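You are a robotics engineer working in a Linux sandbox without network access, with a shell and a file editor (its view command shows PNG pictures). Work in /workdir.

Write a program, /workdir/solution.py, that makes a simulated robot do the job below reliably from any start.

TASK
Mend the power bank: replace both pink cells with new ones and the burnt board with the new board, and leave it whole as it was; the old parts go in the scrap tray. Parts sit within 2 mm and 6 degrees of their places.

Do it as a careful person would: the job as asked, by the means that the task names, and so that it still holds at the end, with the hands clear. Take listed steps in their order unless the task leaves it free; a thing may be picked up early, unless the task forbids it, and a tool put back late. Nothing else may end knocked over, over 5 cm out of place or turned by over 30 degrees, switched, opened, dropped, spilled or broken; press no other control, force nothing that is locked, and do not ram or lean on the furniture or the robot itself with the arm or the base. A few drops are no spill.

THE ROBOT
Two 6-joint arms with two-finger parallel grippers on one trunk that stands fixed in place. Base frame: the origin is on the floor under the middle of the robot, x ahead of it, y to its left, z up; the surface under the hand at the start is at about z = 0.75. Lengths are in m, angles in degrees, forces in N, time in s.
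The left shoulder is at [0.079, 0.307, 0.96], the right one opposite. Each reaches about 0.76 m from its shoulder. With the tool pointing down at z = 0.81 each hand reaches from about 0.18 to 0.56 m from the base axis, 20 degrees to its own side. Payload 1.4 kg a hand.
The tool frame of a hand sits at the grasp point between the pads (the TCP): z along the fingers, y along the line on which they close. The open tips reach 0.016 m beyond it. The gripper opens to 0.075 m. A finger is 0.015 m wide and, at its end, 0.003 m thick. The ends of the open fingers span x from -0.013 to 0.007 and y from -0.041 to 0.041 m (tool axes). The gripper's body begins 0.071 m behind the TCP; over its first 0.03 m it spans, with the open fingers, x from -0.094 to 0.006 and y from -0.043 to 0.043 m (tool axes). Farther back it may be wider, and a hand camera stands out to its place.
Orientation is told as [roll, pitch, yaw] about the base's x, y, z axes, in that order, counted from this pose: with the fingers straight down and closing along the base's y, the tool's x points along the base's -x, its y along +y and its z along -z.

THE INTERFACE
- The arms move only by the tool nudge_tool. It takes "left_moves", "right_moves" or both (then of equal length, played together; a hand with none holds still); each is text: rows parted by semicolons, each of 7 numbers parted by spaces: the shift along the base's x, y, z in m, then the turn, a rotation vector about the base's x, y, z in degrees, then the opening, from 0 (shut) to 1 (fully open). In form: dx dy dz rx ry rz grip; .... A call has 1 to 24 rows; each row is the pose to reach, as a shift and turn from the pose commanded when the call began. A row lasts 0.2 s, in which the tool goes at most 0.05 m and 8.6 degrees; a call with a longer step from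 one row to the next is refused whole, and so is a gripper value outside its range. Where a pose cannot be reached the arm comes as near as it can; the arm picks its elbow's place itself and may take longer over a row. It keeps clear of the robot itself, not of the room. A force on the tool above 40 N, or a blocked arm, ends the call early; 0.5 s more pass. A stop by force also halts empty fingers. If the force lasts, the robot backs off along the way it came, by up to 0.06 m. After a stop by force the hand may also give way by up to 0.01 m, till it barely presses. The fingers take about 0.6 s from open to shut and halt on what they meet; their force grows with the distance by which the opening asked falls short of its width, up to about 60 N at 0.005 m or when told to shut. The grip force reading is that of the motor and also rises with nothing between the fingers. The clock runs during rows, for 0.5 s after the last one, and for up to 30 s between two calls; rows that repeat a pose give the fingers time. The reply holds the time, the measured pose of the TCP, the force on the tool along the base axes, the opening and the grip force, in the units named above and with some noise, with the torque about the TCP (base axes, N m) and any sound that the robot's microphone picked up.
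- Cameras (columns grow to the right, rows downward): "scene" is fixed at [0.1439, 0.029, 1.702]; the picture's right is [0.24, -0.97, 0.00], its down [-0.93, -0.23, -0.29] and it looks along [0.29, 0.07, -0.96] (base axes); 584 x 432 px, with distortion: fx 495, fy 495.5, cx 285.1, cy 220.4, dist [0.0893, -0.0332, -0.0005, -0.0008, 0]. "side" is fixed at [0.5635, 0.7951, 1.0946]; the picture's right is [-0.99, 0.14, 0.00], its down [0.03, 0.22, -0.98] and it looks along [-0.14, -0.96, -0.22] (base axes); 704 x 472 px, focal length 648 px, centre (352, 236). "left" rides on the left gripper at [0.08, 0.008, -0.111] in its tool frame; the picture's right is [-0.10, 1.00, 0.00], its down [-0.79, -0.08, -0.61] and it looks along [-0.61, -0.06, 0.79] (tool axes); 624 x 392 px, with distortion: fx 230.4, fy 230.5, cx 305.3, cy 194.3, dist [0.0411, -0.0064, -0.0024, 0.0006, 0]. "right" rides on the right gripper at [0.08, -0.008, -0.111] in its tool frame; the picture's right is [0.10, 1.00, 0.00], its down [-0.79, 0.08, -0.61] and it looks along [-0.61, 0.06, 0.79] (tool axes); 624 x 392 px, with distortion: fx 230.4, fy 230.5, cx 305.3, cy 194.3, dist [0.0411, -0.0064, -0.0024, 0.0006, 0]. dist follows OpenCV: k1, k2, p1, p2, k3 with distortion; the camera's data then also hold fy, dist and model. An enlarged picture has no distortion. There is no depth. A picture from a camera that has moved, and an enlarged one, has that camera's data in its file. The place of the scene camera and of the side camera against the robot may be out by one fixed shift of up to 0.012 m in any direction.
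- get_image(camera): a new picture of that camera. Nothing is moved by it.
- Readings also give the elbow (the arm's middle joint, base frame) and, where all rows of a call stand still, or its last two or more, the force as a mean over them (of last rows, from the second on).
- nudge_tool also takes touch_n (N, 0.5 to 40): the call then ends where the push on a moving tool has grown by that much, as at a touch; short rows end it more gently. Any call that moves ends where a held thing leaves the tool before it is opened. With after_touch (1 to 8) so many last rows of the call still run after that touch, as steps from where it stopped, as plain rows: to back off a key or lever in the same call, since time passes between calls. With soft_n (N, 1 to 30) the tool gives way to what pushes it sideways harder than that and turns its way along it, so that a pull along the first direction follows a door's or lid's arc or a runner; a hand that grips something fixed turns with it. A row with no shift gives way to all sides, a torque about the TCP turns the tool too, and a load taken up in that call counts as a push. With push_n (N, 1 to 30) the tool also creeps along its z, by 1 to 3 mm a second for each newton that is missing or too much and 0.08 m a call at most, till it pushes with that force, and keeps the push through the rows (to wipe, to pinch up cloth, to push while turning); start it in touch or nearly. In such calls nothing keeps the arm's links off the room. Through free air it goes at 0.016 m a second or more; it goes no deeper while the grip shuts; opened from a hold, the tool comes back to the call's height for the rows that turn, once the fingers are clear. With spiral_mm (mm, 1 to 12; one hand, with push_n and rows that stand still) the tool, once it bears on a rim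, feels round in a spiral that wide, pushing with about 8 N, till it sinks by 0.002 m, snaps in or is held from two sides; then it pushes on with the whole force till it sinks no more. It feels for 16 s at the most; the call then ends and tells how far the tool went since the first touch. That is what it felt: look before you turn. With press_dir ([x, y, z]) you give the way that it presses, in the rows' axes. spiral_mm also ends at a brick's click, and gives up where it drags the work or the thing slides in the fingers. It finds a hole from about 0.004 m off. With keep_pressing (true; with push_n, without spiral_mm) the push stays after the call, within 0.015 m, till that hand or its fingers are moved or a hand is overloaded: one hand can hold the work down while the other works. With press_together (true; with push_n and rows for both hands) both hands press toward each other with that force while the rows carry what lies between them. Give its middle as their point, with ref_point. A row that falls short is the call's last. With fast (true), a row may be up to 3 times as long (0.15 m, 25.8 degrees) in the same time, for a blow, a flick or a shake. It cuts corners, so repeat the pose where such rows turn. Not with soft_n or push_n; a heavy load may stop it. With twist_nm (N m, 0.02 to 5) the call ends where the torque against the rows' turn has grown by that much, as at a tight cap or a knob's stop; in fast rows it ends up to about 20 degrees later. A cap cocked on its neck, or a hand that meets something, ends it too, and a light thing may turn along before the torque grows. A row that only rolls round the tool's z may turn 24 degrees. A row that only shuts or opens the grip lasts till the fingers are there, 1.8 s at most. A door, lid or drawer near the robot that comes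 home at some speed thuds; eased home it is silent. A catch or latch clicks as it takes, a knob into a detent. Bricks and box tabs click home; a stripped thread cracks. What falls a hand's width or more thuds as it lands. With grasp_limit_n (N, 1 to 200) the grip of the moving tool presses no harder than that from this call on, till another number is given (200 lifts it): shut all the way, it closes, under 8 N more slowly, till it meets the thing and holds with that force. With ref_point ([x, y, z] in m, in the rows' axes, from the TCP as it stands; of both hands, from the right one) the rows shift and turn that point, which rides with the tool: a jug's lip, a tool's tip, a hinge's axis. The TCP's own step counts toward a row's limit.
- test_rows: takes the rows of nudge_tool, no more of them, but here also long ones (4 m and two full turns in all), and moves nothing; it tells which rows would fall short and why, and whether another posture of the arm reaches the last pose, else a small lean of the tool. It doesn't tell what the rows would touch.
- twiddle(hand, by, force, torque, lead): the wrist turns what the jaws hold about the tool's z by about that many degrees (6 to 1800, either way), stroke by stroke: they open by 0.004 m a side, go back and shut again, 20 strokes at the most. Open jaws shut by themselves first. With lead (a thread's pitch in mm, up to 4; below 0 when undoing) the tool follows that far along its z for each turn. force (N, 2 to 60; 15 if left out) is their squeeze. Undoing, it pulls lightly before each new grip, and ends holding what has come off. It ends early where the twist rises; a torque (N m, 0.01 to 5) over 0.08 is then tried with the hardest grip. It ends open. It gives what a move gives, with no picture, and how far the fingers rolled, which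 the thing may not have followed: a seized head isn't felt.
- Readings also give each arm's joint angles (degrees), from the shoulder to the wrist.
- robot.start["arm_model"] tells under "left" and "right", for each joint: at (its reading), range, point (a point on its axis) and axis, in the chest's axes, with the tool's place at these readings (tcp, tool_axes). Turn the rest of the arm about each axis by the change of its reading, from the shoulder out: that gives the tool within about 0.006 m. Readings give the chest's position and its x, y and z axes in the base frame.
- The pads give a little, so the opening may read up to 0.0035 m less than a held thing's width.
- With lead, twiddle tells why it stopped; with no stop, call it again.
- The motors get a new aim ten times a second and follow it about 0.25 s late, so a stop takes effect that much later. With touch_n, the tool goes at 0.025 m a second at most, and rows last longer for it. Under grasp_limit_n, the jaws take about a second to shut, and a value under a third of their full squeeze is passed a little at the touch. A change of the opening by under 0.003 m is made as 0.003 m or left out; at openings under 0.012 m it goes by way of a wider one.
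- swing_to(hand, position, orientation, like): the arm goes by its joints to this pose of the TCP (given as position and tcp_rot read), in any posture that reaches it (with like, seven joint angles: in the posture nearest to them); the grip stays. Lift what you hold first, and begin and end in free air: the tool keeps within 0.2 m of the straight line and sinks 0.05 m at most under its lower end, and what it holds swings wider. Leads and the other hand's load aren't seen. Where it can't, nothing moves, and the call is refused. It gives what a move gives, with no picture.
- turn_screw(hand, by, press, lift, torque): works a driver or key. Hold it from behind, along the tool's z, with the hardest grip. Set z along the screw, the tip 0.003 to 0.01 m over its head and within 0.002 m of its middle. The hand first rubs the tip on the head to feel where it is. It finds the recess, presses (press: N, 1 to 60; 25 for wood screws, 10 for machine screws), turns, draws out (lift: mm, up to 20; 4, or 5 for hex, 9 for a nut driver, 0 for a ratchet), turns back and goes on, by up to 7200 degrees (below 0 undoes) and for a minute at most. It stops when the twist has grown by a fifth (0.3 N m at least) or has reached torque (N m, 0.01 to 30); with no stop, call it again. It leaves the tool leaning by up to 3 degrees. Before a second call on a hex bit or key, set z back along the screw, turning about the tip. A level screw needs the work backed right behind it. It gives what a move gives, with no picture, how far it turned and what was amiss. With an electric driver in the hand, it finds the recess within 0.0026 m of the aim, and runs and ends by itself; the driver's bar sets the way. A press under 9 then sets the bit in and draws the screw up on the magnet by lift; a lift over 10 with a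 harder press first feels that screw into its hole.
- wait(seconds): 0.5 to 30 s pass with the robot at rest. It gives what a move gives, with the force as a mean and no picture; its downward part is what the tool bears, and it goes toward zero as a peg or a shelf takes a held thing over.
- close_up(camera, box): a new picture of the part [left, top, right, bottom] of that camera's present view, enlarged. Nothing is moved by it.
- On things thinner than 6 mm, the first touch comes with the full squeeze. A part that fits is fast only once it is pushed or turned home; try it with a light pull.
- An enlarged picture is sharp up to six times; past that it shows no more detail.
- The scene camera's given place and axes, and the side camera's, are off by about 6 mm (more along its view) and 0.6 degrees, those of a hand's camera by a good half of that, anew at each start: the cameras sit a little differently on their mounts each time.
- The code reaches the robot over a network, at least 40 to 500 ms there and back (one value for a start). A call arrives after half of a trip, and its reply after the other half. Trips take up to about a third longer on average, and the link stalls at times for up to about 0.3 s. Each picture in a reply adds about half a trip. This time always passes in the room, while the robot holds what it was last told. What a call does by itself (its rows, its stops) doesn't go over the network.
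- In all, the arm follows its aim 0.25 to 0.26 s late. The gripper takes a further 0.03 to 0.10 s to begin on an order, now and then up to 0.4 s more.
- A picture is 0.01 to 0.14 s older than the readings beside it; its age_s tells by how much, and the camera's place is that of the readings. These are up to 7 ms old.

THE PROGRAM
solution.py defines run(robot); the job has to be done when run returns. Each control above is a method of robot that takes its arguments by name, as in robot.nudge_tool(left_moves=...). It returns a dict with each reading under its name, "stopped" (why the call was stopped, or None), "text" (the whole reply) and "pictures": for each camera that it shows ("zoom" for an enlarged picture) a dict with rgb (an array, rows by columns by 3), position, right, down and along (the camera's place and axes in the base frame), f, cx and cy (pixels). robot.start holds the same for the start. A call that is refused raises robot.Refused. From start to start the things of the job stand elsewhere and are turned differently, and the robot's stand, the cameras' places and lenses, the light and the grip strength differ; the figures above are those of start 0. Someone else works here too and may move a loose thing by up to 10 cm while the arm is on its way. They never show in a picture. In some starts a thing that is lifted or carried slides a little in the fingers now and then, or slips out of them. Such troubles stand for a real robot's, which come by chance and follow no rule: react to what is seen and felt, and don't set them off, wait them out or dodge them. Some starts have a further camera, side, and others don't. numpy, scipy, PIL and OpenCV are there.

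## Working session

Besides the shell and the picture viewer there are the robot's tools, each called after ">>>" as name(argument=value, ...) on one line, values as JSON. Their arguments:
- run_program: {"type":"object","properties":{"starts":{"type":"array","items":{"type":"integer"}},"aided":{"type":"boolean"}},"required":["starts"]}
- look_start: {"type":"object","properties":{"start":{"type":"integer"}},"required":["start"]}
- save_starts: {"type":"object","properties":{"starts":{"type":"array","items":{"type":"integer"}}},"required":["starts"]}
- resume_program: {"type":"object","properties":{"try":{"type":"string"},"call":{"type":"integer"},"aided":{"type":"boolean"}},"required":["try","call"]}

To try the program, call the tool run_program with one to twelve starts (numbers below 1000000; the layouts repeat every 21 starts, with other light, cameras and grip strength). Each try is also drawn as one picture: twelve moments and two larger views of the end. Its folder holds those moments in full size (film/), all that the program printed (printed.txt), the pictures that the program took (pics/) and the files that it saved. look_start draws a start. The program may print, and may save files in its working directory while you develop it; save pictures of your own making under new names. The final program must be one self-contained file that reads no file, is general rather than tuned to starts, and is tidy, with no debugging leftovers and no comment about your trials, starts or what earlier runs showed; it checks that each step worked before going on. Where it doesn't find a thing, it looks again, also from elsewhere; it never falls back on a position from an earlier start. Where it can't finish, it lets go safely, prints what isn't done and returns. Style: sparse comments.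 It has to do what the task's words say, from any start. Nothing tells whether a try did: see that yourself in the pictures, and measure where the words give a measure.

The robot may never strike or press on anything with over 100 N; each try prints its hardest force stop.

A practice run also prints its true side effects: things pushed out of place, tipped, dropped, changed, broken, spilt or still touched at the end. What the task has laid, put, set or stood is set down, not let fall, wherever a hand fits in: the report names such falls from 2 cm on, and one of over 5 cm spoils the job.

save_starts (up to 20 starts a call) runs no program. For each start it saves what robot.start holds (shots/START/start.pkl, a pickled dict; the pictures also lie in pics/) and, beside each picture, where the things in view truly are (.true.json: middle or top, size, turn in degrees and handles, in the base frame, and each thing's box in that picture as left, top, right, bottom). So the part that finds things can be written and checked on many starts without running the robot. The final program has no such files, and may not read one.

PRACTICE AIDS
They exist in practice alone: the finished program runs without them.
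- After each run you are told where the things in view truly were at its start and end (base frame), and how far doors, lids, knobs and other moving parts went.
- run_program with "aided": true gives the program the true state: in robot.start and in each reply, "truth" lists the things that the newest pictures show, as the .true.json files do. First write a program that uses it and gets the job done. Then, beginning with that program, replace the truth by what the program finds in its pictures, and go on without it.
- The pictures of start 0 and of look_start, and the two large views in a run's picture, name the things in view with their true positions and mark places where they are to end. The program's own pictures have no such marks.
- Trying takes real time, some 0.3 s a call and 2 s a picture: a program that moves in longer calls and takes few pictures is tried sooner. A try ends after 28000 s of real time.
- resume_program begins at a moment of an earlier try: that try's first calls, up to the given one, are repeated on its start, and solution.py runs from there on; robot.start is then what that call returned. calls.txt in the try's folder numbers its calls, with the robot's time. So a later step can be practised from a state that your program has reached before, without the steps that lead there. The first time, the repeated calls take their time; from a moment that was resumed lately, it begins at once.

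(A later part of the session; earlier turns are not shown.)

```bash
cd /workdir; cat src/f_sight.py src/d_shapes.py
```

```text
# ---------------------------------------------------------------- keeping track of things

def innovation(found, T, prior, noise):
    """What the picture alone says of the step from T to the fitted pose, and how far that can be trusted."""
    covariance = np.linalg.inv(found.info + spread(500, 500, 500, 500))
    miss = covariance @ (found.info + prior) @ gap(found.T, T)
    return miss, covariance * max(1, found.count / 15) + np.diag(noise ** 2)


class Thing:
    """Something on the bench: loose, in a hand, or riding on a base (seated in the case, or in the tray)."""

    def __init__(self, name, kind, shape):
        self.name, self.kind, self.shape = name, kind, shape
        self.rest = TABLE + {"cell": 9 * MM, "board": 6 * MM}.get(kind, 0)
        self.lost, self.width = True, 0.0
        self.stuck = self.balked = 0
        self.base = self.offset = self.seat = self.arm = self.before_camera = self.as_taken = None

    @property
    def in_hand(self):
        return self.arm.mount @ self.before_camera

    def freed(self):
        if self.arm:
            self.arm.load = None
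        self.base = self.seat = self.arm = None
        self.lost = False

    def taken(self, arm, in_hand):
        self.freed()
        self.arm, arm.load, self.width = arm, self, arm.width
        self.before_camera = self.as_taken = inv(arm.mount) @ in_hand

    def rides(self, base, offset, seat=None):
        self.freed()
        self.base, self.offset, self.seat = base, offset, seat


class Sight:
    def __init__(self, robot):
        self.link, self.estimate = Link(robot), Estimate()
        self.arms = {hand: Arm(self.link, self.estimate, hand) for hand in HANDS}
        self.case = Thing("power bank", "case", CASE)
        self.things = []
        self.lenses = {}
        for camera in ("scene",) + HANDS:
            picture = (robot.start.get("pictures") or {}).get(camera)
            if picture is None:
                picture = self.link.call("get_image", camera=camera)["pictures"][camera]
            lens = View(picture)
            if camera in HANDS:
                lens.T = inv(self.arms[camera].reading) @ lens.T
            self.lenses[camera] = lens
        self.estimate.set("scene", self.lenses["scene"].T, sigmas(7, 10, 0.7, 0.7))

    def where(self, thing):
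        if thing.arm:
            return thing.arm.T @ thing.in_hand
        if thing.base:
            return self.where(thing.base) @ thing.offset
        return self.estimate.value[thing]

    def note(self, thing, T, sigma):
        """The thing now lies loose at about T."""
        thing.freed()
        self.estimate.set(thing, T, sigma)
        if thing not in self.things:
            self.things.append(thing)

    def shape_of(self, thing):
        if thing is not self.case:
            return thing.shape
        seated = [t for t in self.things if t.seat]
        shown = [t for t in seated if t.seat == "lid"] or seated
        return CASE.joined([(t.shape, SEATS[t.seat]) for t in shown])

    def place(self, view):
        """Correct the pose that a picture gives for its camera, by the latest knowledge."""
        lens, arm = self.lenses[view.camera].T, self.arms.get(view.camera)
        if arm:
            view.T = fk(arm.hand, ik(arm.hand, view.given @ inv(lens)) + arm.error) @ arm.mount @ lens
        else:
            view.T = self.estimate.value["scene"] @ inv(lens) @ view.given
        return view

    def lens(self, camera):
        """The view of a camera as it stands; it holds no new picture."""
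        view, arm = copy.copy(self.lenses[camera]), self.arms.get(camera)
        view.T = arm.T @ arm.mount @ view.T if arm else self.estimate.value["scene"]
        return view

    def snap(self, camera, points=None, margin=0.01):
        """A new picture from a camera at rest, enlarged to the given points."""
        def take():
            if points is None:
                return View(self.link.call("get_image", camera=camera)["pictures"][camera], camera)
            return View(self.link.call("close_up", camera=camera, box=self.frame(camera, points, margin))["pictures"]["zoom"], camera)

        view = take()
        arm, lens = self.arms.get(camera), self.lenses[camera]
        if arm and norm(apply(arm.reading, lens.eye) - view.eye) > 0.9 * MM:
            arm.rest()
            view = take()
            lens.T = inv(arm.reading) @ view.T
        return self.place(view)

    def frame(self, camera, points, margin):
        lens = self.lens(camera)
        u = lens.project(points)
        scale = lens.f[0] / norm(np.mean(points, 0) - lens.eye)
        low, high = np.maximum(u.min(0) - margin * scale, 0), np.minimum(u.max(0) + margin * scale, lens.size)
        half = lens.size * np.clip(((high - low) / lens.size).max(), max(1 / 6, 0.18 * MM * scale), 1) / 2
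        middle = np.clip((low + high) / 2, half, lens.size - half)
        return [int(v) for v in np.r_[middle - half, middle + half]]

    def blockers(self, thing, T):
        solids = []
        for arm in self.arms.values():
            solids += finger_shape(round(arm.width)).at(arm.T, 1.0 * MM)
        for other in self.things:
            if other is not thing and not (other.base or other).lost and not (other.seat and thing is self.case):
                there = self.where(other)
                if norm(there[:3, 3] - T[:3, 3]) < 0.16:
                    solids += other.shape.at(there, 0.8 * MM if other.arm else 0.0)
        return solids

    def errors(self, camera, thing):
        """How the filter's unknowns move a thing against the camera."""
        p = self.where(thing)[:3, 3]
        if camera == "scene":
            return {thing: np.eye(6), "scene": -lever(p - self.estimate.value["scene"][:3, 3])}
        arm = self.arms[camera]
        T = arm.T
        A = lever(p - T[:3, 3])
        joints = -A @ jacobian(camera, arm.q) * DEG
        return {thing: np.eye(6), (camera, "zero"): joints, (camera, "play"): joints,
                (camera, "mount"): -A @ np.kron(np.eye(2), T[:3, :3])}

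    def doubt(self, camera, thing):
        return math.sqrt(self.estimate.doubt(self.errors(camera, thing))[:3, :3].trace())

    def measure(self, view, thing, stray=0.2):
        """Fit a loose thing, which may have strayed by so many mm, and tell the filter; True if it was seen."""
        T = self.where(thing)
        self.estimate.fade(thing, np.ones(6), sigmas(stray, 0, 0, stray * 0.7))
        shape, hidden = self.shape_of(thing), self.blockers(thing, T)
        best = None
        for extra, depth in ((1.0, 0.0), (6.0, 12 * MM)):
            doubt = 2 * self.estimate.doubt(self.errors(view.camera, thing)) + np.diag(sigmas(extra, 1, 0.4, extra) ** 2)
            prior = np.linalg.inv(doubt)
            found = fit(view, shape, T, prior, hidden, reach=min(0.035, 1.7 * math.sqrt(doubt[:3, :3].trace()) + MM),
                        swing=min(15.0, 2 * math.sqrt(doubt[5, 5]) / DEG + 1), depth=depth)
            if found.count >= 25 and found.merit >= (best[0].merit + 0.08 if best else 0.5):
                best = found, prior
                if found.merit >= (0.62 if math.sqrt(doubt[2, 2]) < 4 * MM else 0.8):
                    break
        if best:
            self.learn(view, thing, *best)
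        return best is not None

    def learn(self, view, thing, found, prior):
        T = self.where(thing)
        parts = self.errors(view.camera, thing)
        ray = T[:3, 3] - view.eye
        far = norm(ray)
        miss, noise = innovation(found, T, prior, sigmas(0.1 + 0.6 * far, 0.15 + 1.5 * far, 0.4, 0.1))
        noise[:3, :3] += np.outer(ray, ray) * (0.012 * far) ** 2
        step = gap(found.T, T)
        shift, swing = norm(step[:3]) / MM, norm(step[3:]) / DEG + 0.3
        arm = {(view.camera, "zero"): Arm.ZERO / 2} if view.camera in HANDS else {}
        # A surprise is put down to the thing having slid, else to the arm, else to the thing having tipped.
        for doubts in ({}, {thing: sigmas(shift, 0, 0, swing)}, {thing: sigmas(2, 3, 2, 1), **arm},
                       {thing: sigmas(shift, shift / 2, swing, swing), **arm}):
            extra = sum(parts[key] * sigma ** 2 @ parts[key].T for key, sigma in doubts.items())
            if miss @ np.linalg.solve(self.estimate.doubt(parts) + extra + noise, miss) < (22 if doubts else 14):
                break
        for key, sigma in doubts.items():
            self.estimate.fade(key, np.ones(6), sigma)
        self.estimate.update(parts, miss, noise)
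        self.place(view)

    def look(self, camera, thing, stray=0.2):
        """Measure a thing, and what the camera's hand holds, in a new picture."""
        T = self.where(thing)
        points = apply(T, self.shape_of(thing).corners)
        load = self.arms[camera].load if camera in HANDS else None
        if load and norm(self.where(load)[:3, 3] - T[:3, 3]) < 0.08:
            points = np.vstack([points, apply(self.where(load), load.shape.corners)])
        else:
            load = None
        view = self.snap(camera, points, 0.006 + 2 * self.doubt(camera, thing) + 2 * stray * MM)
        if load:
            self.measure_held(view, load)
        return self.measure(view, thing, stray)

    def measure_held(self, view, thing):
        """Fit a thing between the fingers, where it may have slid; True if it was seen there."""
        tool = thing.arm.T
        T = tool @ thing.arm.mount @ thing.as_taken
        axes = np.kron(np.eye(2), tool[:3, :3])
        firm, slid = (axes @ np.diag(np.r_[np.array([slide, 0.8, slide]) * MM, np.array([1.5, pitch, 1.5]) * DEG] ** 2) @ axes.T
                      for slide, pitch in ((1.2, 0.8), (5.0, 8.0)))
        hidden = self.blockers(thing, T)
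        for doubt, reach, swing in ((3 * firm, 3.5 * MM, 2), (slid, 12 * MM, 2)):
            prior = np.linalg.inv(doubt)
            found = fit(view, self.shape_of(thing), T, prior, hidden, reach=reach, swing=swing)
            if found.merit >= 0.55 and found.count >= 20:
                break
        else:
            return False
        miss, noise = innovation(found, T, prior, sigmas(0.15, 0.15, 0.4, 0.2))
        doubt = firm if miss @ np.linalg.solve(firm + noise, miss) < 14 else slid
        thing.before_camera = inv(tool @ thing.arm.mount) @ nudged(T, doubt @ np.linalg.solve(doubt + noise, miss))
        if doubt is slid:
            thing.as_taken = thing.before_camera
        return True

    def see_fingers(self, arm):
        """Find how the hand's camera sits, from the outline of the fingers."""
        key = arm.hand, "mount"
        shape = finger_shape(round(arm.width, 1))
        view = self.snap(arm.hand, apply(arm.T, [(0.004, y, z) for y in (-0.05, 0.05) for z in (0.016, -0.03)]))
        view.T = inv(arm.T) @ view.T
        doubt = self.estimate.doubt({key: np.eye(6)})
        prior = np.linalg.inv(doubt + np.diag(sigmas(0.3, 0.3, 0.1, 0.1) ** 2))
        outline = Shape(shape.parts, shape.solids[-1:])
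        found = fit(view, outline, np.eye(4), prior, reach=2.5 * math.sqrt(doubt[1, 1]) + 2 * MM, swing=0)
        if found.share < 0.6:
            return False
        self.estimate.update({key: -np.eye(6)}, *innovation(found, np.eye(4), prior, sigmas(0.2, 0.2, 0.3, 0.3)))
        return True

    def overview(self, camera):
        """A whole picture, with the tone that the mat has in it."""
        view = self.snap(camera)
        P = grid((0.22, 0.7), (-0.32, 0.36), TABLE, 6 * MM).reshape(-1, 3)
        keep = view.shows(P)
        for arm in self.arms.values():
            for solid in finger_shape(round(arm.width)).at(arm.T, 3 * MM):
                keep &= ~solid.hides(view.eye, P)
        view.mat = usual_tone(tones(view.sample(view.project(P[keep] if keep.sum() > 50 else P)[None], 1.0))[0])
        return view

    def spot(self, view, thing, window):
        """Search a window of an overview for a thing and make sure of it close up; True if it was found."""
        shape = self.shape_of(thing)
        twins = [self.where(t) for t in self.things if t.shape is thing.shape and t is not thing and not t.lost]

        def fresh(T):
            return all(norm((T - twin)[:2, 3]) > 0.014 for twin in twins)

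        height, tilt = {"cell": (3, 2), "board": (6, 2), "clip": (2, 2), "lid": (1.5, 1)}.get(thing.kind, (0.3, 0.2))
        prior = spread(10, height + 4, tilt + (1 if view.camera == "scene" else 3), 10)
        starts = list(filter(fresh, candidates(view, shape, self.where(thing)[2, 3] if thing.base else thing.rest, window)))
        for _ in range(4):
            if not starts:
                break
            lead = starts[0]
            group = [T for T in starts if norm((T - lead)[:2, 3]) < 0.025][:2] + [lead @ F for F in reversals(shape)]
            starts = [T for T in starts if norm((T - lead)[:2, 3]) >= 0.025]
            zoom = self.snap(view.camera, apply(np.array(group), shape.corners).reshape(-1, 3), 0.015)
            zoom.mat = view.mat
            found, T = max(((fit(zoom, shape, T, prior, self.blockers(thing, T), 9 * MM, 10), T) for T in group),
                           key=lambda pair: pair[0].merit + 0.4 * painted(zoom, shape, pair[0].T))
            paint = painted(zoom, shape, found.T)
            if found.merit >= 0.5 and found.count >= 25 and fresh(found.T) and paint > max(0.3, 1.05 - found.merit):
                self.note(thing, T, sigmas(40, height, tilt, 15))
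                self.learn(zoom, thing, found, prior)
                self.place(view)
                return True
        return False


# ---------------------------------------------------------------- what the things look like (mm)

TABLE = 0.75
PINK, RED, GREEN = (0.8, -0.3, 0.0), (1.0, -0.5, -0.5), (-0.6, 1.0, -0.4)
YELLOW, BLUE, BROWN = (0.3, 0.7, -1.0), (-1.0, 0.0, 1.0), (0.9, 0.3, -0.8)


def both(make):
    return [make(1), make(-1)]


def span(a, b, side):
    return tuple(sorted((a * side, b * side)))


@functools.lru_cache(None)
def finger_shape(width):
    front = np.array([(4.1, 2.67, 16), (4.57, 7.57, -12.1), (4.96, 18.95, -40)])
    back = np.array([(-6.1, 0, 16), (-19.1, 0, 1.6), (-31.2, 0, -18)])
    lines, solids = [], []
    for s in (1, -1):
        def put(P):
            return (np.asarray(P, float) + (0, width / 2, 0)) * (1, s, 1)
        for i in (0, 1):
            lines.append(edge(*put(front[i:i + 2]), (0, s, 0), DARK, 1.5))
            if width > 40:
                lines.append(edge(*put(back[i:i + 2]), (0, -s, 0), DARK, 1.5, 0.5))
        lines.append(edge(*put([(4.1, 0, 16), (4.1, 1.6, 16)]), (0.7, 0, 0.7), DARK, 0.4, 2))
        for ends in (((16, -6, 2.7), (-12, -34, 7.6)), ((-12, -34, 7.6), (-62, -96, 27))):
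            solids.append(Solid(put([(x, y, z) for z, rear, thick in ends for x in (5, rear) for y in (0, thick)]) * MM))
    solids.append(block((-96, 12), (-50, 50), (-200, -68)))
    return Shape([Marks(*lines)], solids)


def cell_shape(colour, band, hue):
    drum = Drum(9, [(-31.7, 23.6, colour), (23.6, 31, RED)], [(-31.7, -1, colour), (23.6, 1, band), (31, 1, RED)])
    return Shape([drum], [rod((-31.7, 31), 8.8)], [(hue, (-31, 23), (-8, 8)), ("red", (24, 32), (-8, 8))])


def board_shape(card, hue):
    plate = block((-10.5, 10.5), (-22.5, 22.5), (0, 1.8))
    shells = both(lambda s: block((-10.7, 2.6), span(8.4, 21.2, s), (1.8, 7.8)))
    parts = [Facets(plate, card, 1.5)] + [Facets(solid, LIGHT, 1.5, skip=("z", "x")) for solid in shells]
    parts += both(lambda s: patch([(-10.7, y * s, z) for y, z in ((8.9, 2.2), (20.7, 2.2), (20.7, 6.9), (8.9, 6.9))], DARK, 1.5))
    chips = [block((3, 10), (-3.5, 3.5), (1.6, 6)), block((-11, -5), (-4, 4), (1.6, 4.5))]
    paint = [(hue, (3, 10.5), (-22, 22)), (hue, (-5, 3), (-8, 8))] + both(lambda s: ("pale", (-10, 2), span(9, 21, s)))
    return Shape(parts, [plate] + chips + shells, paint)


def case_shape():
    profile = np.array([(32.7, 2), (36.5, 2), (36.5, 17.7), (34.1, 17.7), (32.7, 15.5)])
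    parts = [patch(oblong((42.6, 60.2), (-21.6, 21.6), 26.5), LIGHT, 2.0, -0.5),
             patch([(-64.7, y, z) for y, z in ((-28.5, 0), (28.5, 0), (28.5, 8), (-28.5, 8))], DARK, 1.5, facing=(-1, 0, 0))]
    parts += both(lambda s: patch([(x, 28.5 * s, z) for x, z in ((-64.7, 0), (38, 0), (38, 8), (-64.7, 8))], DARK, 3.0, 0.7,
                                  facing=(0, s, 0)))
    solids = [block((-64.5, -62.5), (-28, 28), (0, 8)), block((-64.5, 38), (-28, 28), (0, 2)),
              prism([(38, 0), (66, 0), (66, 24), (63, 26.4), (41, 26.4), (38, 24)], (-28.5, 28.5))]
    for y in (16, -16):
        plus, minus = (prism(profile * (s, 1), (y - 6, y + 6)) for s in (1, -1))
        solids += [plus, minus, block((-64.5, 38), span(26.4, 28.3, y / 16), (0, 8))]
        parts += [Facets(plus, RED, 1.2, skip=("z",)), Facets(prism(profile[2:] * (-1, 1), (y - 6, y + 6)), LIGHT, 0.7),
                  patch(oblong((-22.5, -17.9), (y + 1, y + 4.6), 3.2), LIGHT, 1.0),
                  patch(oblong((20.6, 22.6), (y - 4.5, y + 4.5), 3.2), RED, 1.0)]
    return Shape(parts, solids, [("dark", (39, 66), (-28, 28))])


def clip_shape():
    plate, stem = block((-6.7, 6.7), (-25.1, 25.1), (12.4, 13.9)), block((-6.8, 6.8), (-5.3, 5.3), (0, 12.4))
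    lips = both(lambda s: block((-6.7, 6.7), span(23.8, 25.1, s), (9.4, 12.4)))
    return Shape([Facets(plate, YELLOW, 1.5)] + [Facets(solid, YELLOW, 1.5, skip=("Z",)) for solid in [stem] + lips],
                 [plate, stem] + lips, [("yellow", (-6.7, 6.7), (-25, 25))])


def lid_shape():
    body = block((-51.7, 51.7), (-28.7, 28.7), (0, 17.6))
    return Shape([Facets(body, LIGHT, shaded=True, skip=("xz", "Xz")),
                  patch([(38, -8.2, 17.6), (38, 8.2, 17.6), (48, 0, 17.6)], DARK, 1.5)],
                 [body], [("white", (-51, 51), (-28, 28))])


def tray_shape():
    walls = (both(lambda s: block(span(45.5, 50, s), (-62.5, 62.5), (0, 30)))
             + both(lambda s: block((-50, 50), span(58, 62.5, s), (0, 30))))
    body = block((-50, 50), (-62.5, 62.5), (0, 30))
    return Shape([Facets(body, RED, 3.0, skip=("xy", "xY", "Xy", "XY"))], walls, [("red", (-50, 50), (-62, 62))], walls)


CASE, CLIP, LID, TRAY = case_shape(), clip_shape(), lid_shape(), tray_shape()
OLD_CELL, NEW_CELL = cell_shape(PINK, (0, 0.3, 0.7), "pink"), cell_shape(GREEN, (-0.7, 0.7, 0), "green")
OLD_BOARD, NEW_BOARD = board_shape(BROWN, "brown"), board_shape(BLUE, "navy")
SEATS = {"lid": pose((-0.0139, 0, 0.0087)), "clip": pose((0, 0, 0.0098)), "board": pose((-0.0504, 0, 0.0087)),
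         "left cell": pose((0.0002, 0.016, 0.0129)), "right cell": pose((0.0002, -0.016, 0.0129))}
```

```bash
cd /workdir; cat src/g_room.py src/e_colour.py; cat offl.py devhook.py lg sm ctx
```

```text
# ---------------------------------------------------------------- room to move

BENCH, STEP = ((0.1, 0.9), (-0.64, 0.64)), 4 * MM
MAT, WHITE, OTHER, UNSEEN = range(4)
CHEST = block((-150, 172), (-400, 400), (800, 898))
# Balls that fill the hand: x, y, z, radius and the gap each likes to keep, in mm. A finger's y counts from its pad.
FINGER = np.array([(-1, 1.5, 12, 4, 5), (-1, 2.5, 3, 5.5, 5), (-12, 2.5, 4, 5.5, 5), (-2, 3.5, -10, 7, 6),
                   (-23, 3.5, -8, 7, 6), (-5, 6, -26, 10, 8), (-33, 6, -22, 10, 8), (-8, 10, -44, 13, 12),
                   (-45, 10, -36, 13, 12), (-10, 11, -60, 14, 15), (-45, 11, -58, 14, 15), (-78, 11, -56, 14, 15)])
PALM = np.array([(x, y, -84, 21, 20) for x in (-76, -44, -12) for y in (-30, 0, 30)]
                + [(-40, 0, -120, 32, 20), (-44, 0, -166, 45, 20), (20, 0, -105, 18, 20), (52, 0, -110, 18, 20),
                   (90, 0, -119, 25, 20)])
FINGERS = 2 * len(FINGER)


def balls(hand, q, opening):
    """Centres, radii and wanted gaps of the balls that fill an arm, for each posture."""
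    T, places, axes = links(hand, q)
    finger = FINGER + (0, opening / 2, 0, 0, 0)
    own = np.vstack([finger, finger * (1, -1, 1, 1, 1), PALM]) * MM
    wrist = [places[..., 4, :] + side * 0.05 * axes[..., 4, :] for side in (1, -1)]
    limbs = [places[..., i, :] * (1 - t) + places[..., i + 1, :] * t for i in (1, 2) for t in (0.4, 0.6, 0.8, 1.0)]
    centres = np.concatenate([apply(T, own[:, :3]), np.stack(wrist + limbs, -2)], -2)
    return centres, np.r_[own[:, 3], [0.035] * 2, [0.045] * 8], np.r_[own[:, 4], [0.02] * 10]


def squeeze(gaps, wanted):
    """Cost of the tightest gap: 0 with room to spare, 4 at a touch, and 2 more for each mm of overlap."""
    return (4 * ramp(gaps / wanted, 1, 0) ** 2 + 2 * np.maximum(0, -gaps) / MM).max(-1)


def column_gap(level, rise):
    """Distance to an upright body, from the signed distances to its outline and to its top."""
    return np.hypot(np.maximum(level, 0), np.maximum(rise, 0)) + np.minimum(np.maximum(level, rise), 0)


def outline_gap(P, T, low, high):
    """Level signed distance to a box that lies about flat at T."""
    d = np.abs((P[..., :2] - T[:2, 3]) @ turn(2, yaw_of(T))[:2, :2] - (low + high)[:2] / 2) - (high - low)[:2] / 2
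    return column_gap(d[..., 0], d[..., 1])


def footprint(shape, margin=0.0):
    """Points over a shape's plan, with a margin on the sides where the fingers go."""
    low, high = shape.low - (0, margin, 0), shape.high + (0, margin, 0)
    xs, ys = (np.linspace(low[i], high[i], 2 + int((high[i] - low[i]) / 0.017)) for i in (0, 1))
    return np.array([(x, y, 0) for x in xs for y in ys])


def clash(first, second):
    """Cost of nearness for each posture of one arm's balls against each of another's."""
    (A, a, wanted_a), (B, b, wanted_b) = first, second
    square = (A * A).sum(-1)[:, None, :, None] + (B * B).sum(-1)[:, None, :] - 2 * (A[:, None] @ B.transpose(0, 2, 1))
    wanted = wanted_a[:, None] + wanted_b
    gaps = np.sqrt(np.maximum(square, 0)) - a[:, None] - b - ramp(wanted, 0.012, 0.04) * 0.016
    return squeeze(gaps.reshape(len(A), len(B), -1), wanted.ravel() * 0.6)


def wide(mask, width):
    """The parts of a mask that are at least so wide."""
    disc = cv2.getStructuringElement(cv2.MORPH_ELLIPSE, (round(width / STEP) | 1,) * 2)
    return cv2.morphologyEx(mask.astype(np.uint8), cv2.MORPH_OPEN, disc) > 0


def signed_gap(mask):
    inside, outside = (cv2.distanceTransform(m.astype(np.uint8), cv2.DIST_L2, 5) for m in (mask, ~mask))
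    return np.clip(outside - inside, -200, 200) * STEP


def hull_of(mask):
    filled = np.zeros(mask.shape, np.uint8)
    return cv2.fillConvexPoly(filled, cv2.convexHull(np.argwhere(mask)[:, ::-1].astype(np.int32)), 1) > 0


def covered(view, corners):
    """The pixels of a view that a convex body covers."""
    mask = np.zeros(view.size[::-1], np.uint8)
    ahead = corners[(corners - view.eye) @ view.T[:3, 2] > 0.01]
    if len(ahead) > 2:
        cv2.fillConvexPoly(mask, cv2.convexHull(np.clip(view.project(ahead), -9000, 9000).round().astype(np.int32)), 1)
    return mask > 0


class Room:
    """The bench as the cameras show it: bare mat, clutter, what lies beyond, and the tall bottle."""

    def __init__(self, sight):
        self.sight = sight
        self.ground = grid(*BENCH, TABLE, STEP)
        self.bare = self.brink = self.bottle = None
        self.charts, self.layers, self.shunned = [], [], []

    def chart(self, camera):
        """Take an overview and label what it shows. The scene camera's comes first."""
        view = self.sight.overview(camera)
        r, b, light = np.moveaxis(tones(cv2.GaussianBlur(view.rgb, (0, 0), 1.3)) - view.mat, -1, 0)
        labels = np.full(r.shape, OTHER, np.uint8)
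        labels[HUES["white"](r, b, light) > 0.5] = WHITE
        shade = np.clip(-light, 0, 1)
        labels[(np.hypot(r + 0.02 * shade, b - 0.03 * shade) < 0.075) & (light > -1.1) & (light < 0.45)] = MAT
        for arm in self.sight.arms.values():
            if view.camera == arm.hand:
                for solid in finger_shape(round(arm.width)).at(arm.T)[:-1]:
                    labels[covered(view, np.vstack([solid.corners + 4 * MM * d for d in np.r_[np.eye(3), -np.eye(3)]]))] = UNSEEN
                continue
            for centre, radius in zip(*balls(arm.hand, arm.q, arm.width)[:2]):
                if view.shows(centre, -200):
                    size = (radius + 0.02) * view.f[0] / ((centre - view.eye) @ view.T[:3, 2])
                    cv2.circle(labels, tuple(int(v) for v in view.project(centre)), int(size), UNSEEN, -1)
        self.charts.append((view, labels))
        return view

    def discount_things(self):
        """Things that are tracked may move, so the charts show bare mat in their places."""
        for (view, labels), (thing, T) in itertools.product(self.charts, self.lying([])):
            box = block(*np.c_[thing.shape.low / MM - 6, thing.shape.high / MM + (6, 6, 0)])
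            labels[covered(self.sight.place(view), apply(T, box.corners)) & (labels != UNSEEN)] = MAT

    def labelled(self, height):
        """For each overview: what it shows behind each place at a height over the bench."""
        P = self.ground + height * UP
        layers = []
        for view, labels in self.charts:
            u = np.clip(self.sight.place(view).project(P).round().astype(int), 0, view.size - 1)
            seen = view.shows(P) & ~CHEST.hides(view.eye, P.reshape(-1, 3)).reshape(P.shape[:2])
            layers.append(np.where(seen, labels[u[..., 1], u[..., 0]], UNSEEN))
        return np.array(layers)

    def refresh(self):
        """Lay the labels onto the bench, by the latest knowledge of the cameras."""
        def open_mat(labels):
            return wide(~wide(labels != MAT, 0.012), 0.028)

        layers = self.labelled(0)
        seen = layers != UNSEEN
        bare = np.array([open_mat(labels) for labels in layers])
        regions, _ = ndimage.label(np.where(seen[0], bare[0], bare.any(0)) | (bare.sum(0) > 2))
        if not regions.any():
            raise Trouble("the bench is not to be seen")
        mat = regions == 1 + np.bincount(regions.ravel())[1:].argmax()
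        bench = hull_of(mat)
        aisle = hull_of(mat | ((self.ground[..., 0] < 0.17) & (np.abs(self.ground[..., 1]) < 0.4)))
        plates = 2 * sum(wide(~wide(labels != WHITE, 0.03), 0.04) for labels in layers) >= seen.sum(0)
        seen_through = sum(wide(labels == MAT, 0.02) for labels in self.labelled(0.055))
        doubtful = ~mat & ~plates & (bench | ~aisle) & (seen_through < 2)
        bulky = ndimage.binary_dilation(wide(doubtful, 0.085), iterations=6, mask=wide(doubtful, 0.03))
        self.layers = [(signed_gap(bench & ~mat & seen.any(0)), 0.006, 0.3), (signed_gap(bulky) - 5 * MM, 0.072, 0.6),
                       (signed_gap(~aisle) + 0.02, 0.17, 0.06)]
        self.bare, self.brink = -signed_gap(mat), -signed_gap(bench)
        votes = sum(ndimage.gaussian_filter(bottle_votes(view, self.ground), 3) for view, _ in self.charts)
        votes = votes * (self.bare < 0.02) * (self.ground[..., 0] > 0.2)
        self.bottle = self.ground.reshape(-1, 3)[votes.argmax()] if votes.max() > 0.15 else None

    def at(self, layer, P):
        index = np.moveaxis((P[..., :2] - self.ground[0, 0, :2]) / STEP, -1, 0)
        return ndimage.map_coordinates(layer, index, order=1, mode="nearest")

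    def lying(self, skip):
        """The things on the bench, with their poses."""
        return [(thing, self.sight.where(thing)) for thing in self.sight.things
                if not (thing.arm or thing.lost or thing.seat or thing in skip)]

    def boxes(self, skip):
        """Pose, corners and top of each box that the things on the bench fill."""
        return [(T, low, high, T[2, 3] + high[2]) for thing, T in self.lying(skip) for low, high in thing.shape.bulk]

    def crowding(self, P, radius, wanted, skip=(), extra=()):
        """Cost of each set of balls against the bench and all that stands on it."""
        bottom = P[..., 2] - radius
        cost = squeeze(bottom - TABLE, np.where(radius > 0.015, wanted, 0.5 * MM))
        cost += squeeze(CHEST.distance(P) - radius, wanted)
        low = (bottom < TABLE + 0.1).reshape(-1, len(radius)).any(0)
        if low.any():
            Q = P[..., low, :]
            cost += np.max([0 * cost] + [squeeze(column_gap(outline_gap(Q, *box), Q[..., 2] - top) - radius[low], wanted[low])
                                         for *box, top in itertools.chain(self.boxes(skip), extra)], axis=0)
        for layer, height, weight in self.layers:
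            cost += weight * squeeze(column_gap(self.at(layer, P), P[..., 2] - TABLE - height) - radius, wanted)
        if self.bottle is not None:
            level = np.linalg.norm(P[..., :2] - self.bottle[:2], axis=-1)
            gaps = np.minimum(column_gap(level - 0.055, P[..., 2] - 1.02), column_gap(level - 0.03, P[..., 2] - 1.07))
            cost += 2 * squeeze(gaps - radius, 0.03)
        return cost

    def cost(self, arm, T, opening, skip=(), extra=()):
        """How awkward each of these tool poses is for an arm, leaving the other arm aside."""
        poses = T.reshape(-1, 4, 4)
        q = ik(arm.hand, poses)
        cost = posture_cost(q - arm.error)
        for who, failed in self.shunned:
            cost += 8 * (who is arm) * ramp(np.linalg.norm((poses - failed) / (0.25, 0.25, 0.25, 0.02), axis=(1, 2)), 1.5, 0.5)
        fair = np.flatnonzero(cost < 60)
        for some in np.array_split(fair, 1 + len(fair) // 2000):
            if len(some):
                cost[some] += self.crowding(*balls(arm.hand, q[some], opening), skip, extra)
        return cost.reshape(T.shape[:-2])

    def leaning(self, arm, T, newtons, extra=()):
        """Cost of bearing down on the case with shut fingers at each of these poses."""
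        q = arm.joints_for(T)
        aim = q + bend(arm.hand, q, -newtons * UP)
        P, radius, _ = balls(arm.hand, aim, 0)
        return (self.cost(arm, T, 0, [self.sight.case], extra) + (overshoot(arm.hand, q, aim) / 0.085) ** 4
                + posture_cost(aim) / 4 + squeeze(CHEST.distance(P) - radius, 0.01))

    def berth(self, thing, poses, wanted=0.03):
        """Cost of laying a thing at each of these poses on the mat."""
        P = apply(poses, footprint(thing.shape))
        gaps = self.at(self.bare, P)
        for other, T in self.lying([thing]):
            gaps = np.minimum(gaps, outline_gap(P, T, other.shape.low, other.shape.high))
        return squeeze(gaps - 6 * MM, wanted) + squeeze(self.at(self.brink, P) - 0.015, 0.05)

    def way(self, arm, end):
        """The postures along the freest way from where an arm stands to the posture end."""
        start, other = arm.q, next(a for a in self.sight.arms.values() if a is not arm)
        t = np.linspace(0, 1, 25)

        def paths(vias, rise):
            knots = np.array([start, *vias, end])
            spans = np.r_[0, np.cumsum(np.abs(np.diff(knots, axis=0)).max(1) + 5)]
            q = np.stack([np.interp(t * spans[-1], spans, column) for column in knots.T], -1)
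            T = fk(arm.hand, q)
            T[:, 2, 3] = np.interp(t * spans[-1], spans, fk(arm.hand, knots)[:, 2, 3]) + rise * ramp(0.5 - abs(t - 0.5), 0, 0.2)
            return ik(arm.hand, T)

        def best(options):
            q = np.array([paths(*option) for option in options])
            T = fk(arm.hand, q)
            body = balls(arm.hand, q.reshape(-1, 6), max(arm.width, arm.opening))
            cost = self.crowding(*body) + clash(body, balls(other.hand, other.q[None], other.width))[:, 0]
            cost = cost.reshape(len(q), -1) + 0.4 * posture_cost(q - arm.error)
            total = np.abs(np.diff(q, axis=1)).max(2).sum(1) / 150
            if arm.load:
                P = apply(T @ arm.load.in_hand, arm.load.shape.corners)
                cost += self.crowding(P, np.zeros(P.shape[-2]), np.full(P.shape[-2], 0.015))
                total += 15 * T[..., 2, 3].max(1)
            i = (total + cost.max(1) + 3 * cost.mean(1)).argmin()
            return q[i], cost[i].max() - cost[i, [0, -1]].max(), options[i]

        high = [np.r_[q[0], PARK[1:5], q[5]] for q in (start, end)]
        path, excess, option = best([([], rise) for rise in (0, 0.02, 0.05, 0.1)] + [(high[:1], 0), (high[1:], 0), (high, 0)])
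        if excess > 2:
            random = np.random.default_rng(0)
            vias = start + random.uniform(0, 1, (80, 6)) * (end - start) + random.normal(0, 14, (80, 6))
            path, excess, _ = best([option] + [([via], 0) for via in vias])
        if excess > 40:
            raise Trouble("the %s arm has no free way" % arm.hand)
        return path[1:]


# ---------------------------------------------------------------- spotting things by their colours

HUES = {
    "green": lambda r, b, light: ramp(np.minimum(-r, -b), 0.1, 0.35),
    "red": lambda r, b, light: ramp(np.minimum(r, r - b), 0.35, 0.7),
    "pink": lambda r, b, light: ramp(np.minimum(r, r + b + 0.08), 0.1, 0.22) * ramp(light, -0.2, 0.15) * ramp(r, 0.8, 0.6),
    "yellow": lambda r, b, light: ramp(-b - r, 0.25, 0.55) * ramp(r, -0.2, 0.0),
    "blue": lambda r, b, light: ramp(b - r, 0.05, 0.5) * ramp(b, -0.05, 0.15),
    "navy": lambda r, b, light: ramp(b - r, 0.05, 0.4) * ramp(b, -0.05, 0.15) * ramp(light, 0.8, 0.35),
    "brown": lambda r, b, light: ramp(-b, 0.17, 0.35) * ramp(r, -0.1, 0.05) * ramp(light, 0.6, 0.3),
    "white": lambda r, b, light: ramp(light, 0.3, 0.6) * ramp(np.hypot(r - 0.06, b + 0.12), 0.25, 0.15),
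    "pale": lambda r, b, light: ramp(light, 0.05, 0.45),
    "dark": lambda r, b, light: ramp(-light, 0.1, 0.4),
}


def tones(rgb):
    """Redness, blueness and lightness, on log scales."""
    r, g, b = np.moveaxis(np.log(rgb + 6), -1, 0)
    return np.stack([r - g, b - g, (r + g + b) / 3], -1)


def usual_tone(samples):
    """The commonest tone among the darker samples: that of the bench mat."""
    dim = samples[samples[:, 2] <= np.percentile(samples[:, 2], 75)]
    dim = dim[::1 + len(dim) // 1500]
    near = np.linalg.norm(dim[:, None, :2] - dim[:, :2], axis=-1) < 0.035
    return np.median(dim[near[near.sum(1).argmax()]], 0)


def hue_at(view, hue, P):
    """How much of a hue a view shows at a grid of points."""
    tone = tones(view.sample(view.project(P), 0.6)) - view.mat
    return (HUES[hue](*np.moveaxis(tone, -1, 0)) * view.shows(P)).astype(np.float32)


def grid(x, y, z, step):
    X, Y = np.meshgrid(np.arange(*x, step), np.arange(*y, step), indexing="ij")
    return np.stack([X, Y, np.full_like(X, z)], -1)


def stencil(paint, yaw, step, alone):
    """Weights that favour a hue on these patches and, with alone, its absence round them."""
    half = math.ceil((max(math.hypot(np.abs(x).max(), np.abs(y).max()) for _, x, y in paint) + 7) * MM / step)
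    P = grid(*[(-half * step, (half + 0.5) * step)] * 2, 0.0, step) @ turn(2, yaw)[:3, :3] / MM
    out = np.min([np.maximum(np.abs(P[..., 0] - np.mean(x)) - np.ptp(x) / 2, np.abs(P[..., 1] - np.mean(y)) - np.ptp(y) / 2)
                  for _, x, y in paint], axis=0)
    inner, ring = ramp(out, 1, -1), ramp(np.abs(out - 4.5), 3.5, 2)
    return (inner / inner.sum() - alone * ring / ring.sum()).astype(np.float32)


def hue_shares(shape):
    areas = {}
    for hue, x, y in shape.paint:
        areas[hue] = areas.get(hue, 0) + np.ptp(x) * np.ptp(y)
    return {hue: area ** 0.5 / sum(a ** 0.5 for a in areas.values()) for hue, area in areas.items()}


def reversals(shape):
    """Half turns that a shape may be mistaken by: about its middle, and about its largest patch."""
    _, x, y = max(shape.paint, key=lambda patch: np.ptp(patch[1]) * np.ptp(patch[2]))
    return [turn(2, 180)] + ([flat(sum(x) * MM, sum(y) * MM, 0, 180)] if abs(sum(x)) > 20 else [])


def candidates(view, shape, z, window, count=14):
    """The level poses in a window of the bench at which a view shows a shape's colours best."""
    step = 2 * MM if norm(shape.high - shape.low) < 0.09 else 3 * MM
    P = grid(*window, z + 0.8 * shape.high[2], step)
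    yaws = np.arange(0, 360, 10)
    score = np.ones((len(yaws),) + P.shape[:2], np.float32)
    shares = hue_shares(shape)
    for hue, share in shares.items():
        image, paint = hue_at(view, hue, P), [p for p in shape.paint if p[0] == hue]
        main = hue == max(shares, key=shares.get)
        for i, yaw in enumerate(yaws):
            match = cv2.filter2D(image, -1, stencil(paint, yaw, step, main), borderType=cv2.BORDER_CONSTANT)
            score[i] *= (np.maximum(match, 0) + (0 if main else 0.1)) ** share
    tops = np.argwhere((score == ndimage.maximum_filter(score, (9, 9, 9), mode=("wrap", "nearest", "nearest"))) & (score > 0.22))
    tops = tops[np.argsort(-score[tuple(tops.T)])[:count]]
    return [flat(*P[i, j, :2], z, yaws[k]) for k, i, j in tops]


def painted(view, shape, T):
    """How well a view bears out a shape's paint at T."""
    total, shares = 1.0, hue_shares(shape)
    for hue, share in shares.items():
        P = np.vstack([grid(np.multiply(x, MM), np.multiply(y, MM), 0.7 * shape.high[2], 1.5 * MM).reshape(-1, 3)
                       for name, x, y in shape.paint if name == hue])
        total *= max(hue_at(view, hue, apply(T, P)[None]).mean(), 0.25 * (share < max(shares.values()))) ** share
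    return total


def bottle_votes(view, ground):
    """For each place on the bench: how much a bottle's label, blue over green, shows above it."""
    towards = np.arctan2(*np.moveaxis((view.eye - ground)[..., 1::-1], -1, 0))
    votes = 0
    for a in np.linspace(-0.9, 0.9, 7):
        P = ground + 0.04 * np.stack([np.cos(towards + a), np.sin(towards + a), 0 * towards], -1)
        votes += np.minimum(hue_at(view, "blue", P + 0.193 * UP), hue_at(view, "green", P + 0.168 * UP)) / 7
    return votes
# offline: load a state dump with the current sources
from dev import *
import types
G={'__name__':'sol'}
import glob
exec(''.join(open(f).read() for f in sorted(glob.glob('src/*.py')))+open('devhook.py').read(),G)
globals().update({k:G[k] for k in G if not k.startswith('__')})
def J(run,c=None):
    fs=sorted(glob.glob(f'runs/{run}/s[0-9]*.pkl')); f=fs[0] if c is None else f'runs/{run}/s{c:04d}.pkl'
    j=undump(f); DEV['job']=j
    for o,k,v in ((j.room,'shunned',[]),(j,'fitted',[]),(j,'setbacks',0),(j.link,'unsnapped',0)):
        if not hasattr(o,k): setattr(o,k,v)
    return j
def F(run,i):
    d=undump(f'runs/{run}/f{i:04d}.pkl'); v=d['v']; v.rgb=cv2.imdecode(v.rgb,1).astype(np.float32)
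    d['full']=d['shape']
    if d['shape'] is CASE:
        sh=[s for s in d['seats'] if s[1]=='lid'] or d['seats']; d['full']=CASE.joined([(a,SEATS[b]) for a,b in sh])
    return d
def fits(pat,what):
    import re
    for lg in sorted(glob.glob(f'runs/{pat}/log.txt')):
        for l in open(lg):
            m=re.match(r'    f(\d+) (\w) (.*) (-?\d\.\d\d) (\d+) ',l)
            if m and re.search(what,m[3]): yield lg.split('/')[1],int(m[1]),m[2],m[3],float(m[4])


# ======== DEV ONLY
import pickle, os, time, sys, io, traceback
np.set_printoptions(precision=1, suppress=True, linewidth=170)
S6 = np.array([1e3] * 3 + [1 / DEG] * 3)
DEV = {"n": 0, "calls": 0, "pics": 0, "log": None, "t0": time.time()}
def L(*a):
    if DEV["log"] is None: DEV["log"] = open("log.txt", "w", 1)
    DEV["log"].write(" ".join(" ".join(str(x).split()) if isinstance(x, np.ndarray) else str(x) for x in a) + "\n")
def dev_draw(view, shape, T, hid):
    im = (255 * (np.clip(view.rgb[:, :, ::-1], 0, 255) / 255) ** .65).astype(np.uint8).copy()
    rows = shape.outline(view, T, hid)
    if len(rows):
        n, found, clear = find_edges(view, T, rows, 2.5)
        u = view.project(apply(T, rows[:, :3])); miss = np.abs((n * (found - u)).sum(1))
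        for a, m, c in zip(u, miss, clear):
            cv2.circle(im, tuple(int(v) for v in np.round(a * 8)), 8, (0, 255, 0) if m < 1.3 and c > .3 else (255, 0, 255), -1, cv2.LINE_AA, 3)
    return im
class Pick(pickle.Pickler):
    def persistent_id(self, o):
        if o is DEV.get("robot"): return "robot"
        if isinstance(o, type) and globals().get(o.__name__) is o and o.__module__ == __name__: return o.__name__
        if isinstance(o, Shape):
            for k, v in globals().items():
                if v is o: return k
class Unpick(pickle.Unpickler):
    def persistent_load(self, k): return DEV.get("robot") if k == "robot" else globals()[k]
def dump(o, f):
    with open(f, "wb") as h: Pick(h).dump(o)
def undump(f): return Unpick(open(f, "rb")).load()
_fit = fit
def fit(view, shape, T, prior, hidden_by=(), reach=3 * MM, swing=3.0, depth=0.0):
    r = _fit(view, shape, T, prior, hidden_by, reach, swing, depth)
    if not DEV.get("robot"): return r
    DEV["n"] += 1
    fr = sys._getframe(1)
    if fr.f_code.co_name.startswith("<"): fr = fr.f_back
    th = fr.f_locals.get("thing"); name = fr.f_code.co_name.replace("measure_", "").replace("measure", "m") + ":" + (th.name if th else "")
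    im = dev_draw(view, shape, r.T, hidden_by)
    cv2.putText(im, "%d %s %.2f" % (DEV["n"], name, r.merit), (3, 14), 0, .5, (0, 255, 255))
    cv2.imwrite("f%04d.jpg" % DEV["n"], im, [1, 80])
    L("    f%d" % DEV["n"], view.camera[0], name, "%.2f" % r.merit, r.count, (gap(r.T, T) * S6).round(1))
    if DEV.get("keep"):
        v = copy.copy(view); v.smooth = {}; v.rgb = cv2.imencode(".png", view.rgb.astype(np.uint8))[1]
        dump(dict(name=name, v=v, T0=T, T=r.T, prior=prior, reach=reach, swing=swing, h=list(hidden_by), shape=th and th.shape,
                  seats=[(t.shape, t.seat) for t in DEV["job"].sight.things if t.seat]), "f%04d.pkl" % DEV["n"])
    return r
_fade = Estimate.fade
def fade(self, key, keep, sigma):
    if DEV.get("robot") and sys._getframe(1).f_code.co_name == "learn": L("    surprise", getattr(key, "name", key), sigma * (S6 if isinstance(key, Thing) else 1))
    _fade(self, key, keep, sigma)
Estimate.fade = fade
_call = Link.call
def call(self, name, **a):
    r = _call(self, name, **a); DEV["calls"] += 1; DEV["pics"] += name in ("close_up", "get_image")
    if r.get("truth"): DEV["truth"] = r["truth"]
    known = ("stops so far", "clock", "left_", "right_", "chest", "left joints", "right joints")
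    extra = [l for l in r.get("text", "").splitlines() if not l.startswith(known)] if name not in ("close_up", "get_image") else []
    if name == "wait": L("    wait")
    if extra or r.get("stopped"): L("  >> c%d" % DEV["calls"], name, r.get("stopped") or "", *[e[:150] for e in extra if not e.startswith("stopped")])
    return r
Link.call = call
_book = Job.book_scrap
def book(self, part): _book(self, part); L("  booked", part.name, part.base is self.tray, part.base and (part.offset[:3, 3] * 1e3).round(), "err", true_of(part) and true_of(self.tray) and ((self.sight.where(part) - self.sight.where(self.tray))[:2, 3] - np.subtract(true_of(part)["centre"], true_of(self.tray)["centre"])[:2]) * 1e3)
Job.book_scrap = book
def true(name): return [t for t in DEV.get("truth") or [] if t["name"] == name]
NAMES = {"power bank": "power bank case", "lid": "white power bank lid", "cell clip": "yellow cell clip", "new cell": "new green cell", "scrap tray": "red scrap tray"}
def true_of(th):
    p = DEV["job"].sight.where(th)[:3, 3]; ts = true(NAMES.get(th.name, th.name))
    return min(ts, key=lambda t: norm(p - t["centre"])) if ts else None
def true_off(th, seat):
    c, t = true_of(DEV["job"].case), true_of(th)
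    if not (c and t): return ""
    mid = (th.shape.low + th.shape.high) / 2 * (0, 0, 1)
    return "TRUE %s yaw %d tilt %d" % (((apply(inv(flat(*c["centre"][:2], TABLE, c["yaw"])), t["centre"]) - apply(SEATS[seat], mid)) * 1e3).round(0), wrap(t["yaw"] - c["yaw"]), t["tilt"])
def say(x):
    if isinstance(x, Thing): return x.name
    if isinstance(x, Arm): return x.hand
    if isinstance(x, Leg): return "[%s cost %.1f %s tilt %.0f roll %s %s %s %.0f]" % (x.arm.hand, x.cost, "AB"[int(x.grasp[0, 0] > 0)], np.degrees(np.arcsin(x.grasp[0, 2] * np.sign(x.grasp[0, 0]))), "" if x.roll is None else "%.0f/%.0f" % (np.degrees(np.arctan2(x.roll[2, 1], x.roll[2, 2])), yaw_of(x.roll)), "last" if x.last else "mat", (x.target[:2, 3] * 1e3).round(), yaw_of(x.target))
    if isinstance(x, np.ndarray) and x.shape == (4, 4): return "%s %.0f" % ((x[:2, 3] * 1e3).round(), yaw_of(x))
    return x if isinstance(x, str) else ""
def logged(cls, name):
    f = getattr(cls, name)
    def g(self, *a, **k):
        if DEV.get("robot") and name != "carry": L("%s c%d" % (name.upper(), DEV["calls"]), *map(say, a))
        try: return f(self, *a, **k)
        except Trouble as e:
            if not getattr(e, "told", 0): L("  !! c%d" % DEV["calls"], e); e.told = 1
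            raise
    setattr(cls, name, g)
for n in ("carry", "find", "pick_up", "pull_out", "hold_case", "set_down", "put_in", "recover", "push_again", "lay_aside", "inspect_tray"):
    if hasattr(Job, n): logged(Job, n)
def load_off(arm):
    s = DEV["job"].sight; th = arm.load
    if not th: return ""
    seat = min(SEATS, key=lambda k: norm(gap(s.where(s.case) @ SEATS[k], s.where(th))[:3]) + (th.kind not in k))
    g = gap(inv(s.where(s.case)) @ s.where(th), SEATS[seat]) * S6
    return g if norm(g[:3]) < 30 else "z %.1f" % ((s.where(th)[2, 3] - TABLE) * 1e3)
_press = Arm.press
def press(self, n):
    z = self.T; a = load_off(self); _press(self, n)
    if n > 2: L("  press %.0f" % n, a, "->", load_off(self) if self.load and self.load.kind != "case" else gap(self.T, z) * S6, "over %.0f" % (overshoot(self.hand, self.joints, self.aim) * 1e3))
Arm.press = press
_creep = Arm.creep
def creep(self, T, *a):
    _creep(self, T, *a)
    if sys._getframe(1).f_code.co_name == "close_on": L("    fine", gap(self.T, T)[:3] * 1e3, "F %.1f" % self.force[2])
Arm.creep = creep
_grip = Arm.grip
def grip(self, o): _grip(self, o); L("  grip %.0f -> %.1f" % (o, self.width))
Arm.grip = grip
_descend = Job.descend
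def descend(self, arm, goal, *a, **k):
    r = _descend(self, arm, goal, *a, **k); G = goal(); e = gap(arm.T, G) * S6; R = turn(2, yaw_of(G @ DOWN))[:3, :3]
    L("  down", np.r_[e[:3] @ R, e[3:] @ R], "q", arm.joints.round(0), "F", arm.force); return r
Job.descend = descend
_way = Room.way
def way(self, arm, end):
    p = _way(self, arm, end)
    if DEV.get("robot"): L("  way", arm.hand, "cost %.1f" % self.crowding(*balls(arm.hand, p, arm.opening)).max(), "top %.0f" % ((fk(arm.hand, p)[:, 2, 3].max() - TABLE) * 1e3))
    return p
Room.way = way
_put = Job.put_in
def put_in(self, part, seat):
    try: _put(self, part, seat)
    finally: L("  ", true_off(part, seat))
Job.put_in = put_in
_step = Job.step
def save_state(job, f):
    job.link.now.pop("pictures", None); job.link.now.pop("truth", None)
    for v in job.sight.lenses.values(): v.rgb = None; v.smooth = {}
    for v, _ in job.room.charts: v.smooth = {}
    job.__dict__.pop("survey", None); dump(job, f)
def step(self):
    save_state(self, "s%04d.pkl" % DEV["calls"])
    if DEV.get("until") and DEV["until"](self): return False
    try: return _step(self)
    except Trouble: raise
    except Exception: L(traceback.format_exc()); raise
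Job.step = step
def report(job):
    for th in job.sight.things:
        if not th.lost:
            t = true_of(th); T = job.sight.where(th)
            L("AT", th.name, th.seat or "", (T[:3, 3] * 1e3).round(), round(yaw_of(T)), *(("err", (T[:2, 3] - t["centre"][:2]) * 1e3, round(wrap(yaw_of(T) - t["yaw"]))) if t else ()))
    L("BOTTLE", None if job.room.bottle is None else job.room.bottle * 1e3)
    print("troubles", open("log.txt").read().count("!!"), "calls", DEV["calls"], "pics", DEV["pics"], "real %.0f cpu %.0f" % (time.time() - DEV["t0"], time.process_time()))
def run(robot):
    DEV["robot"] = robot; DEV["truth"] = robot.start.get("truth")
    try:
        if DEV.get("resume"):
            job = DEV["job"] = undump(DEV["resume"]); job.link.now.update(robot.start); DEV["calls"] = int(DEV["resume"][-8:-4]); job.survey = lambda: None; job.__dict__.setdefault("pushable", []); DEV.get("exp", Job.mend)(job)
        else:
            job = DEV["job"] = Job(robot); job.mend()
    except Exception:
        L(traceback.format_exc()); print(traceback.format_exc()[-400:])
    report(job)
#!/bin/sh
# lg run [from] [n] : log without fits
grep -v "^    f[0-9]\|^    wait" runs/$1/log.txt | tail -n +${2:-1} | head -${3:-40} | cut -c1-190
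#!/bin/sh
# sm runprefix : troubles per run
for d in $(ls -d runs/$1_start* | sort -t t -k3 -n); do echo "== $d: $(grep -c '^P[IU][CL]' $d/log.txt) picks, $(grep -c 'TRUE' $d/log.txt) puts"; grep -n '!!\|Traceback\|Error\|^FIND\|^PUSH_AG\|^LAY' $d/log.txt | head -${2:-8} | cut -c1-130; done
#!/bin/sh
# ctx run [before] [after]: lines round each trouble
grep -v "^    wait" runs/$1/log.txt | grep -B${2:-8} -A${3:-0} '!!' | cut -c1-140
```

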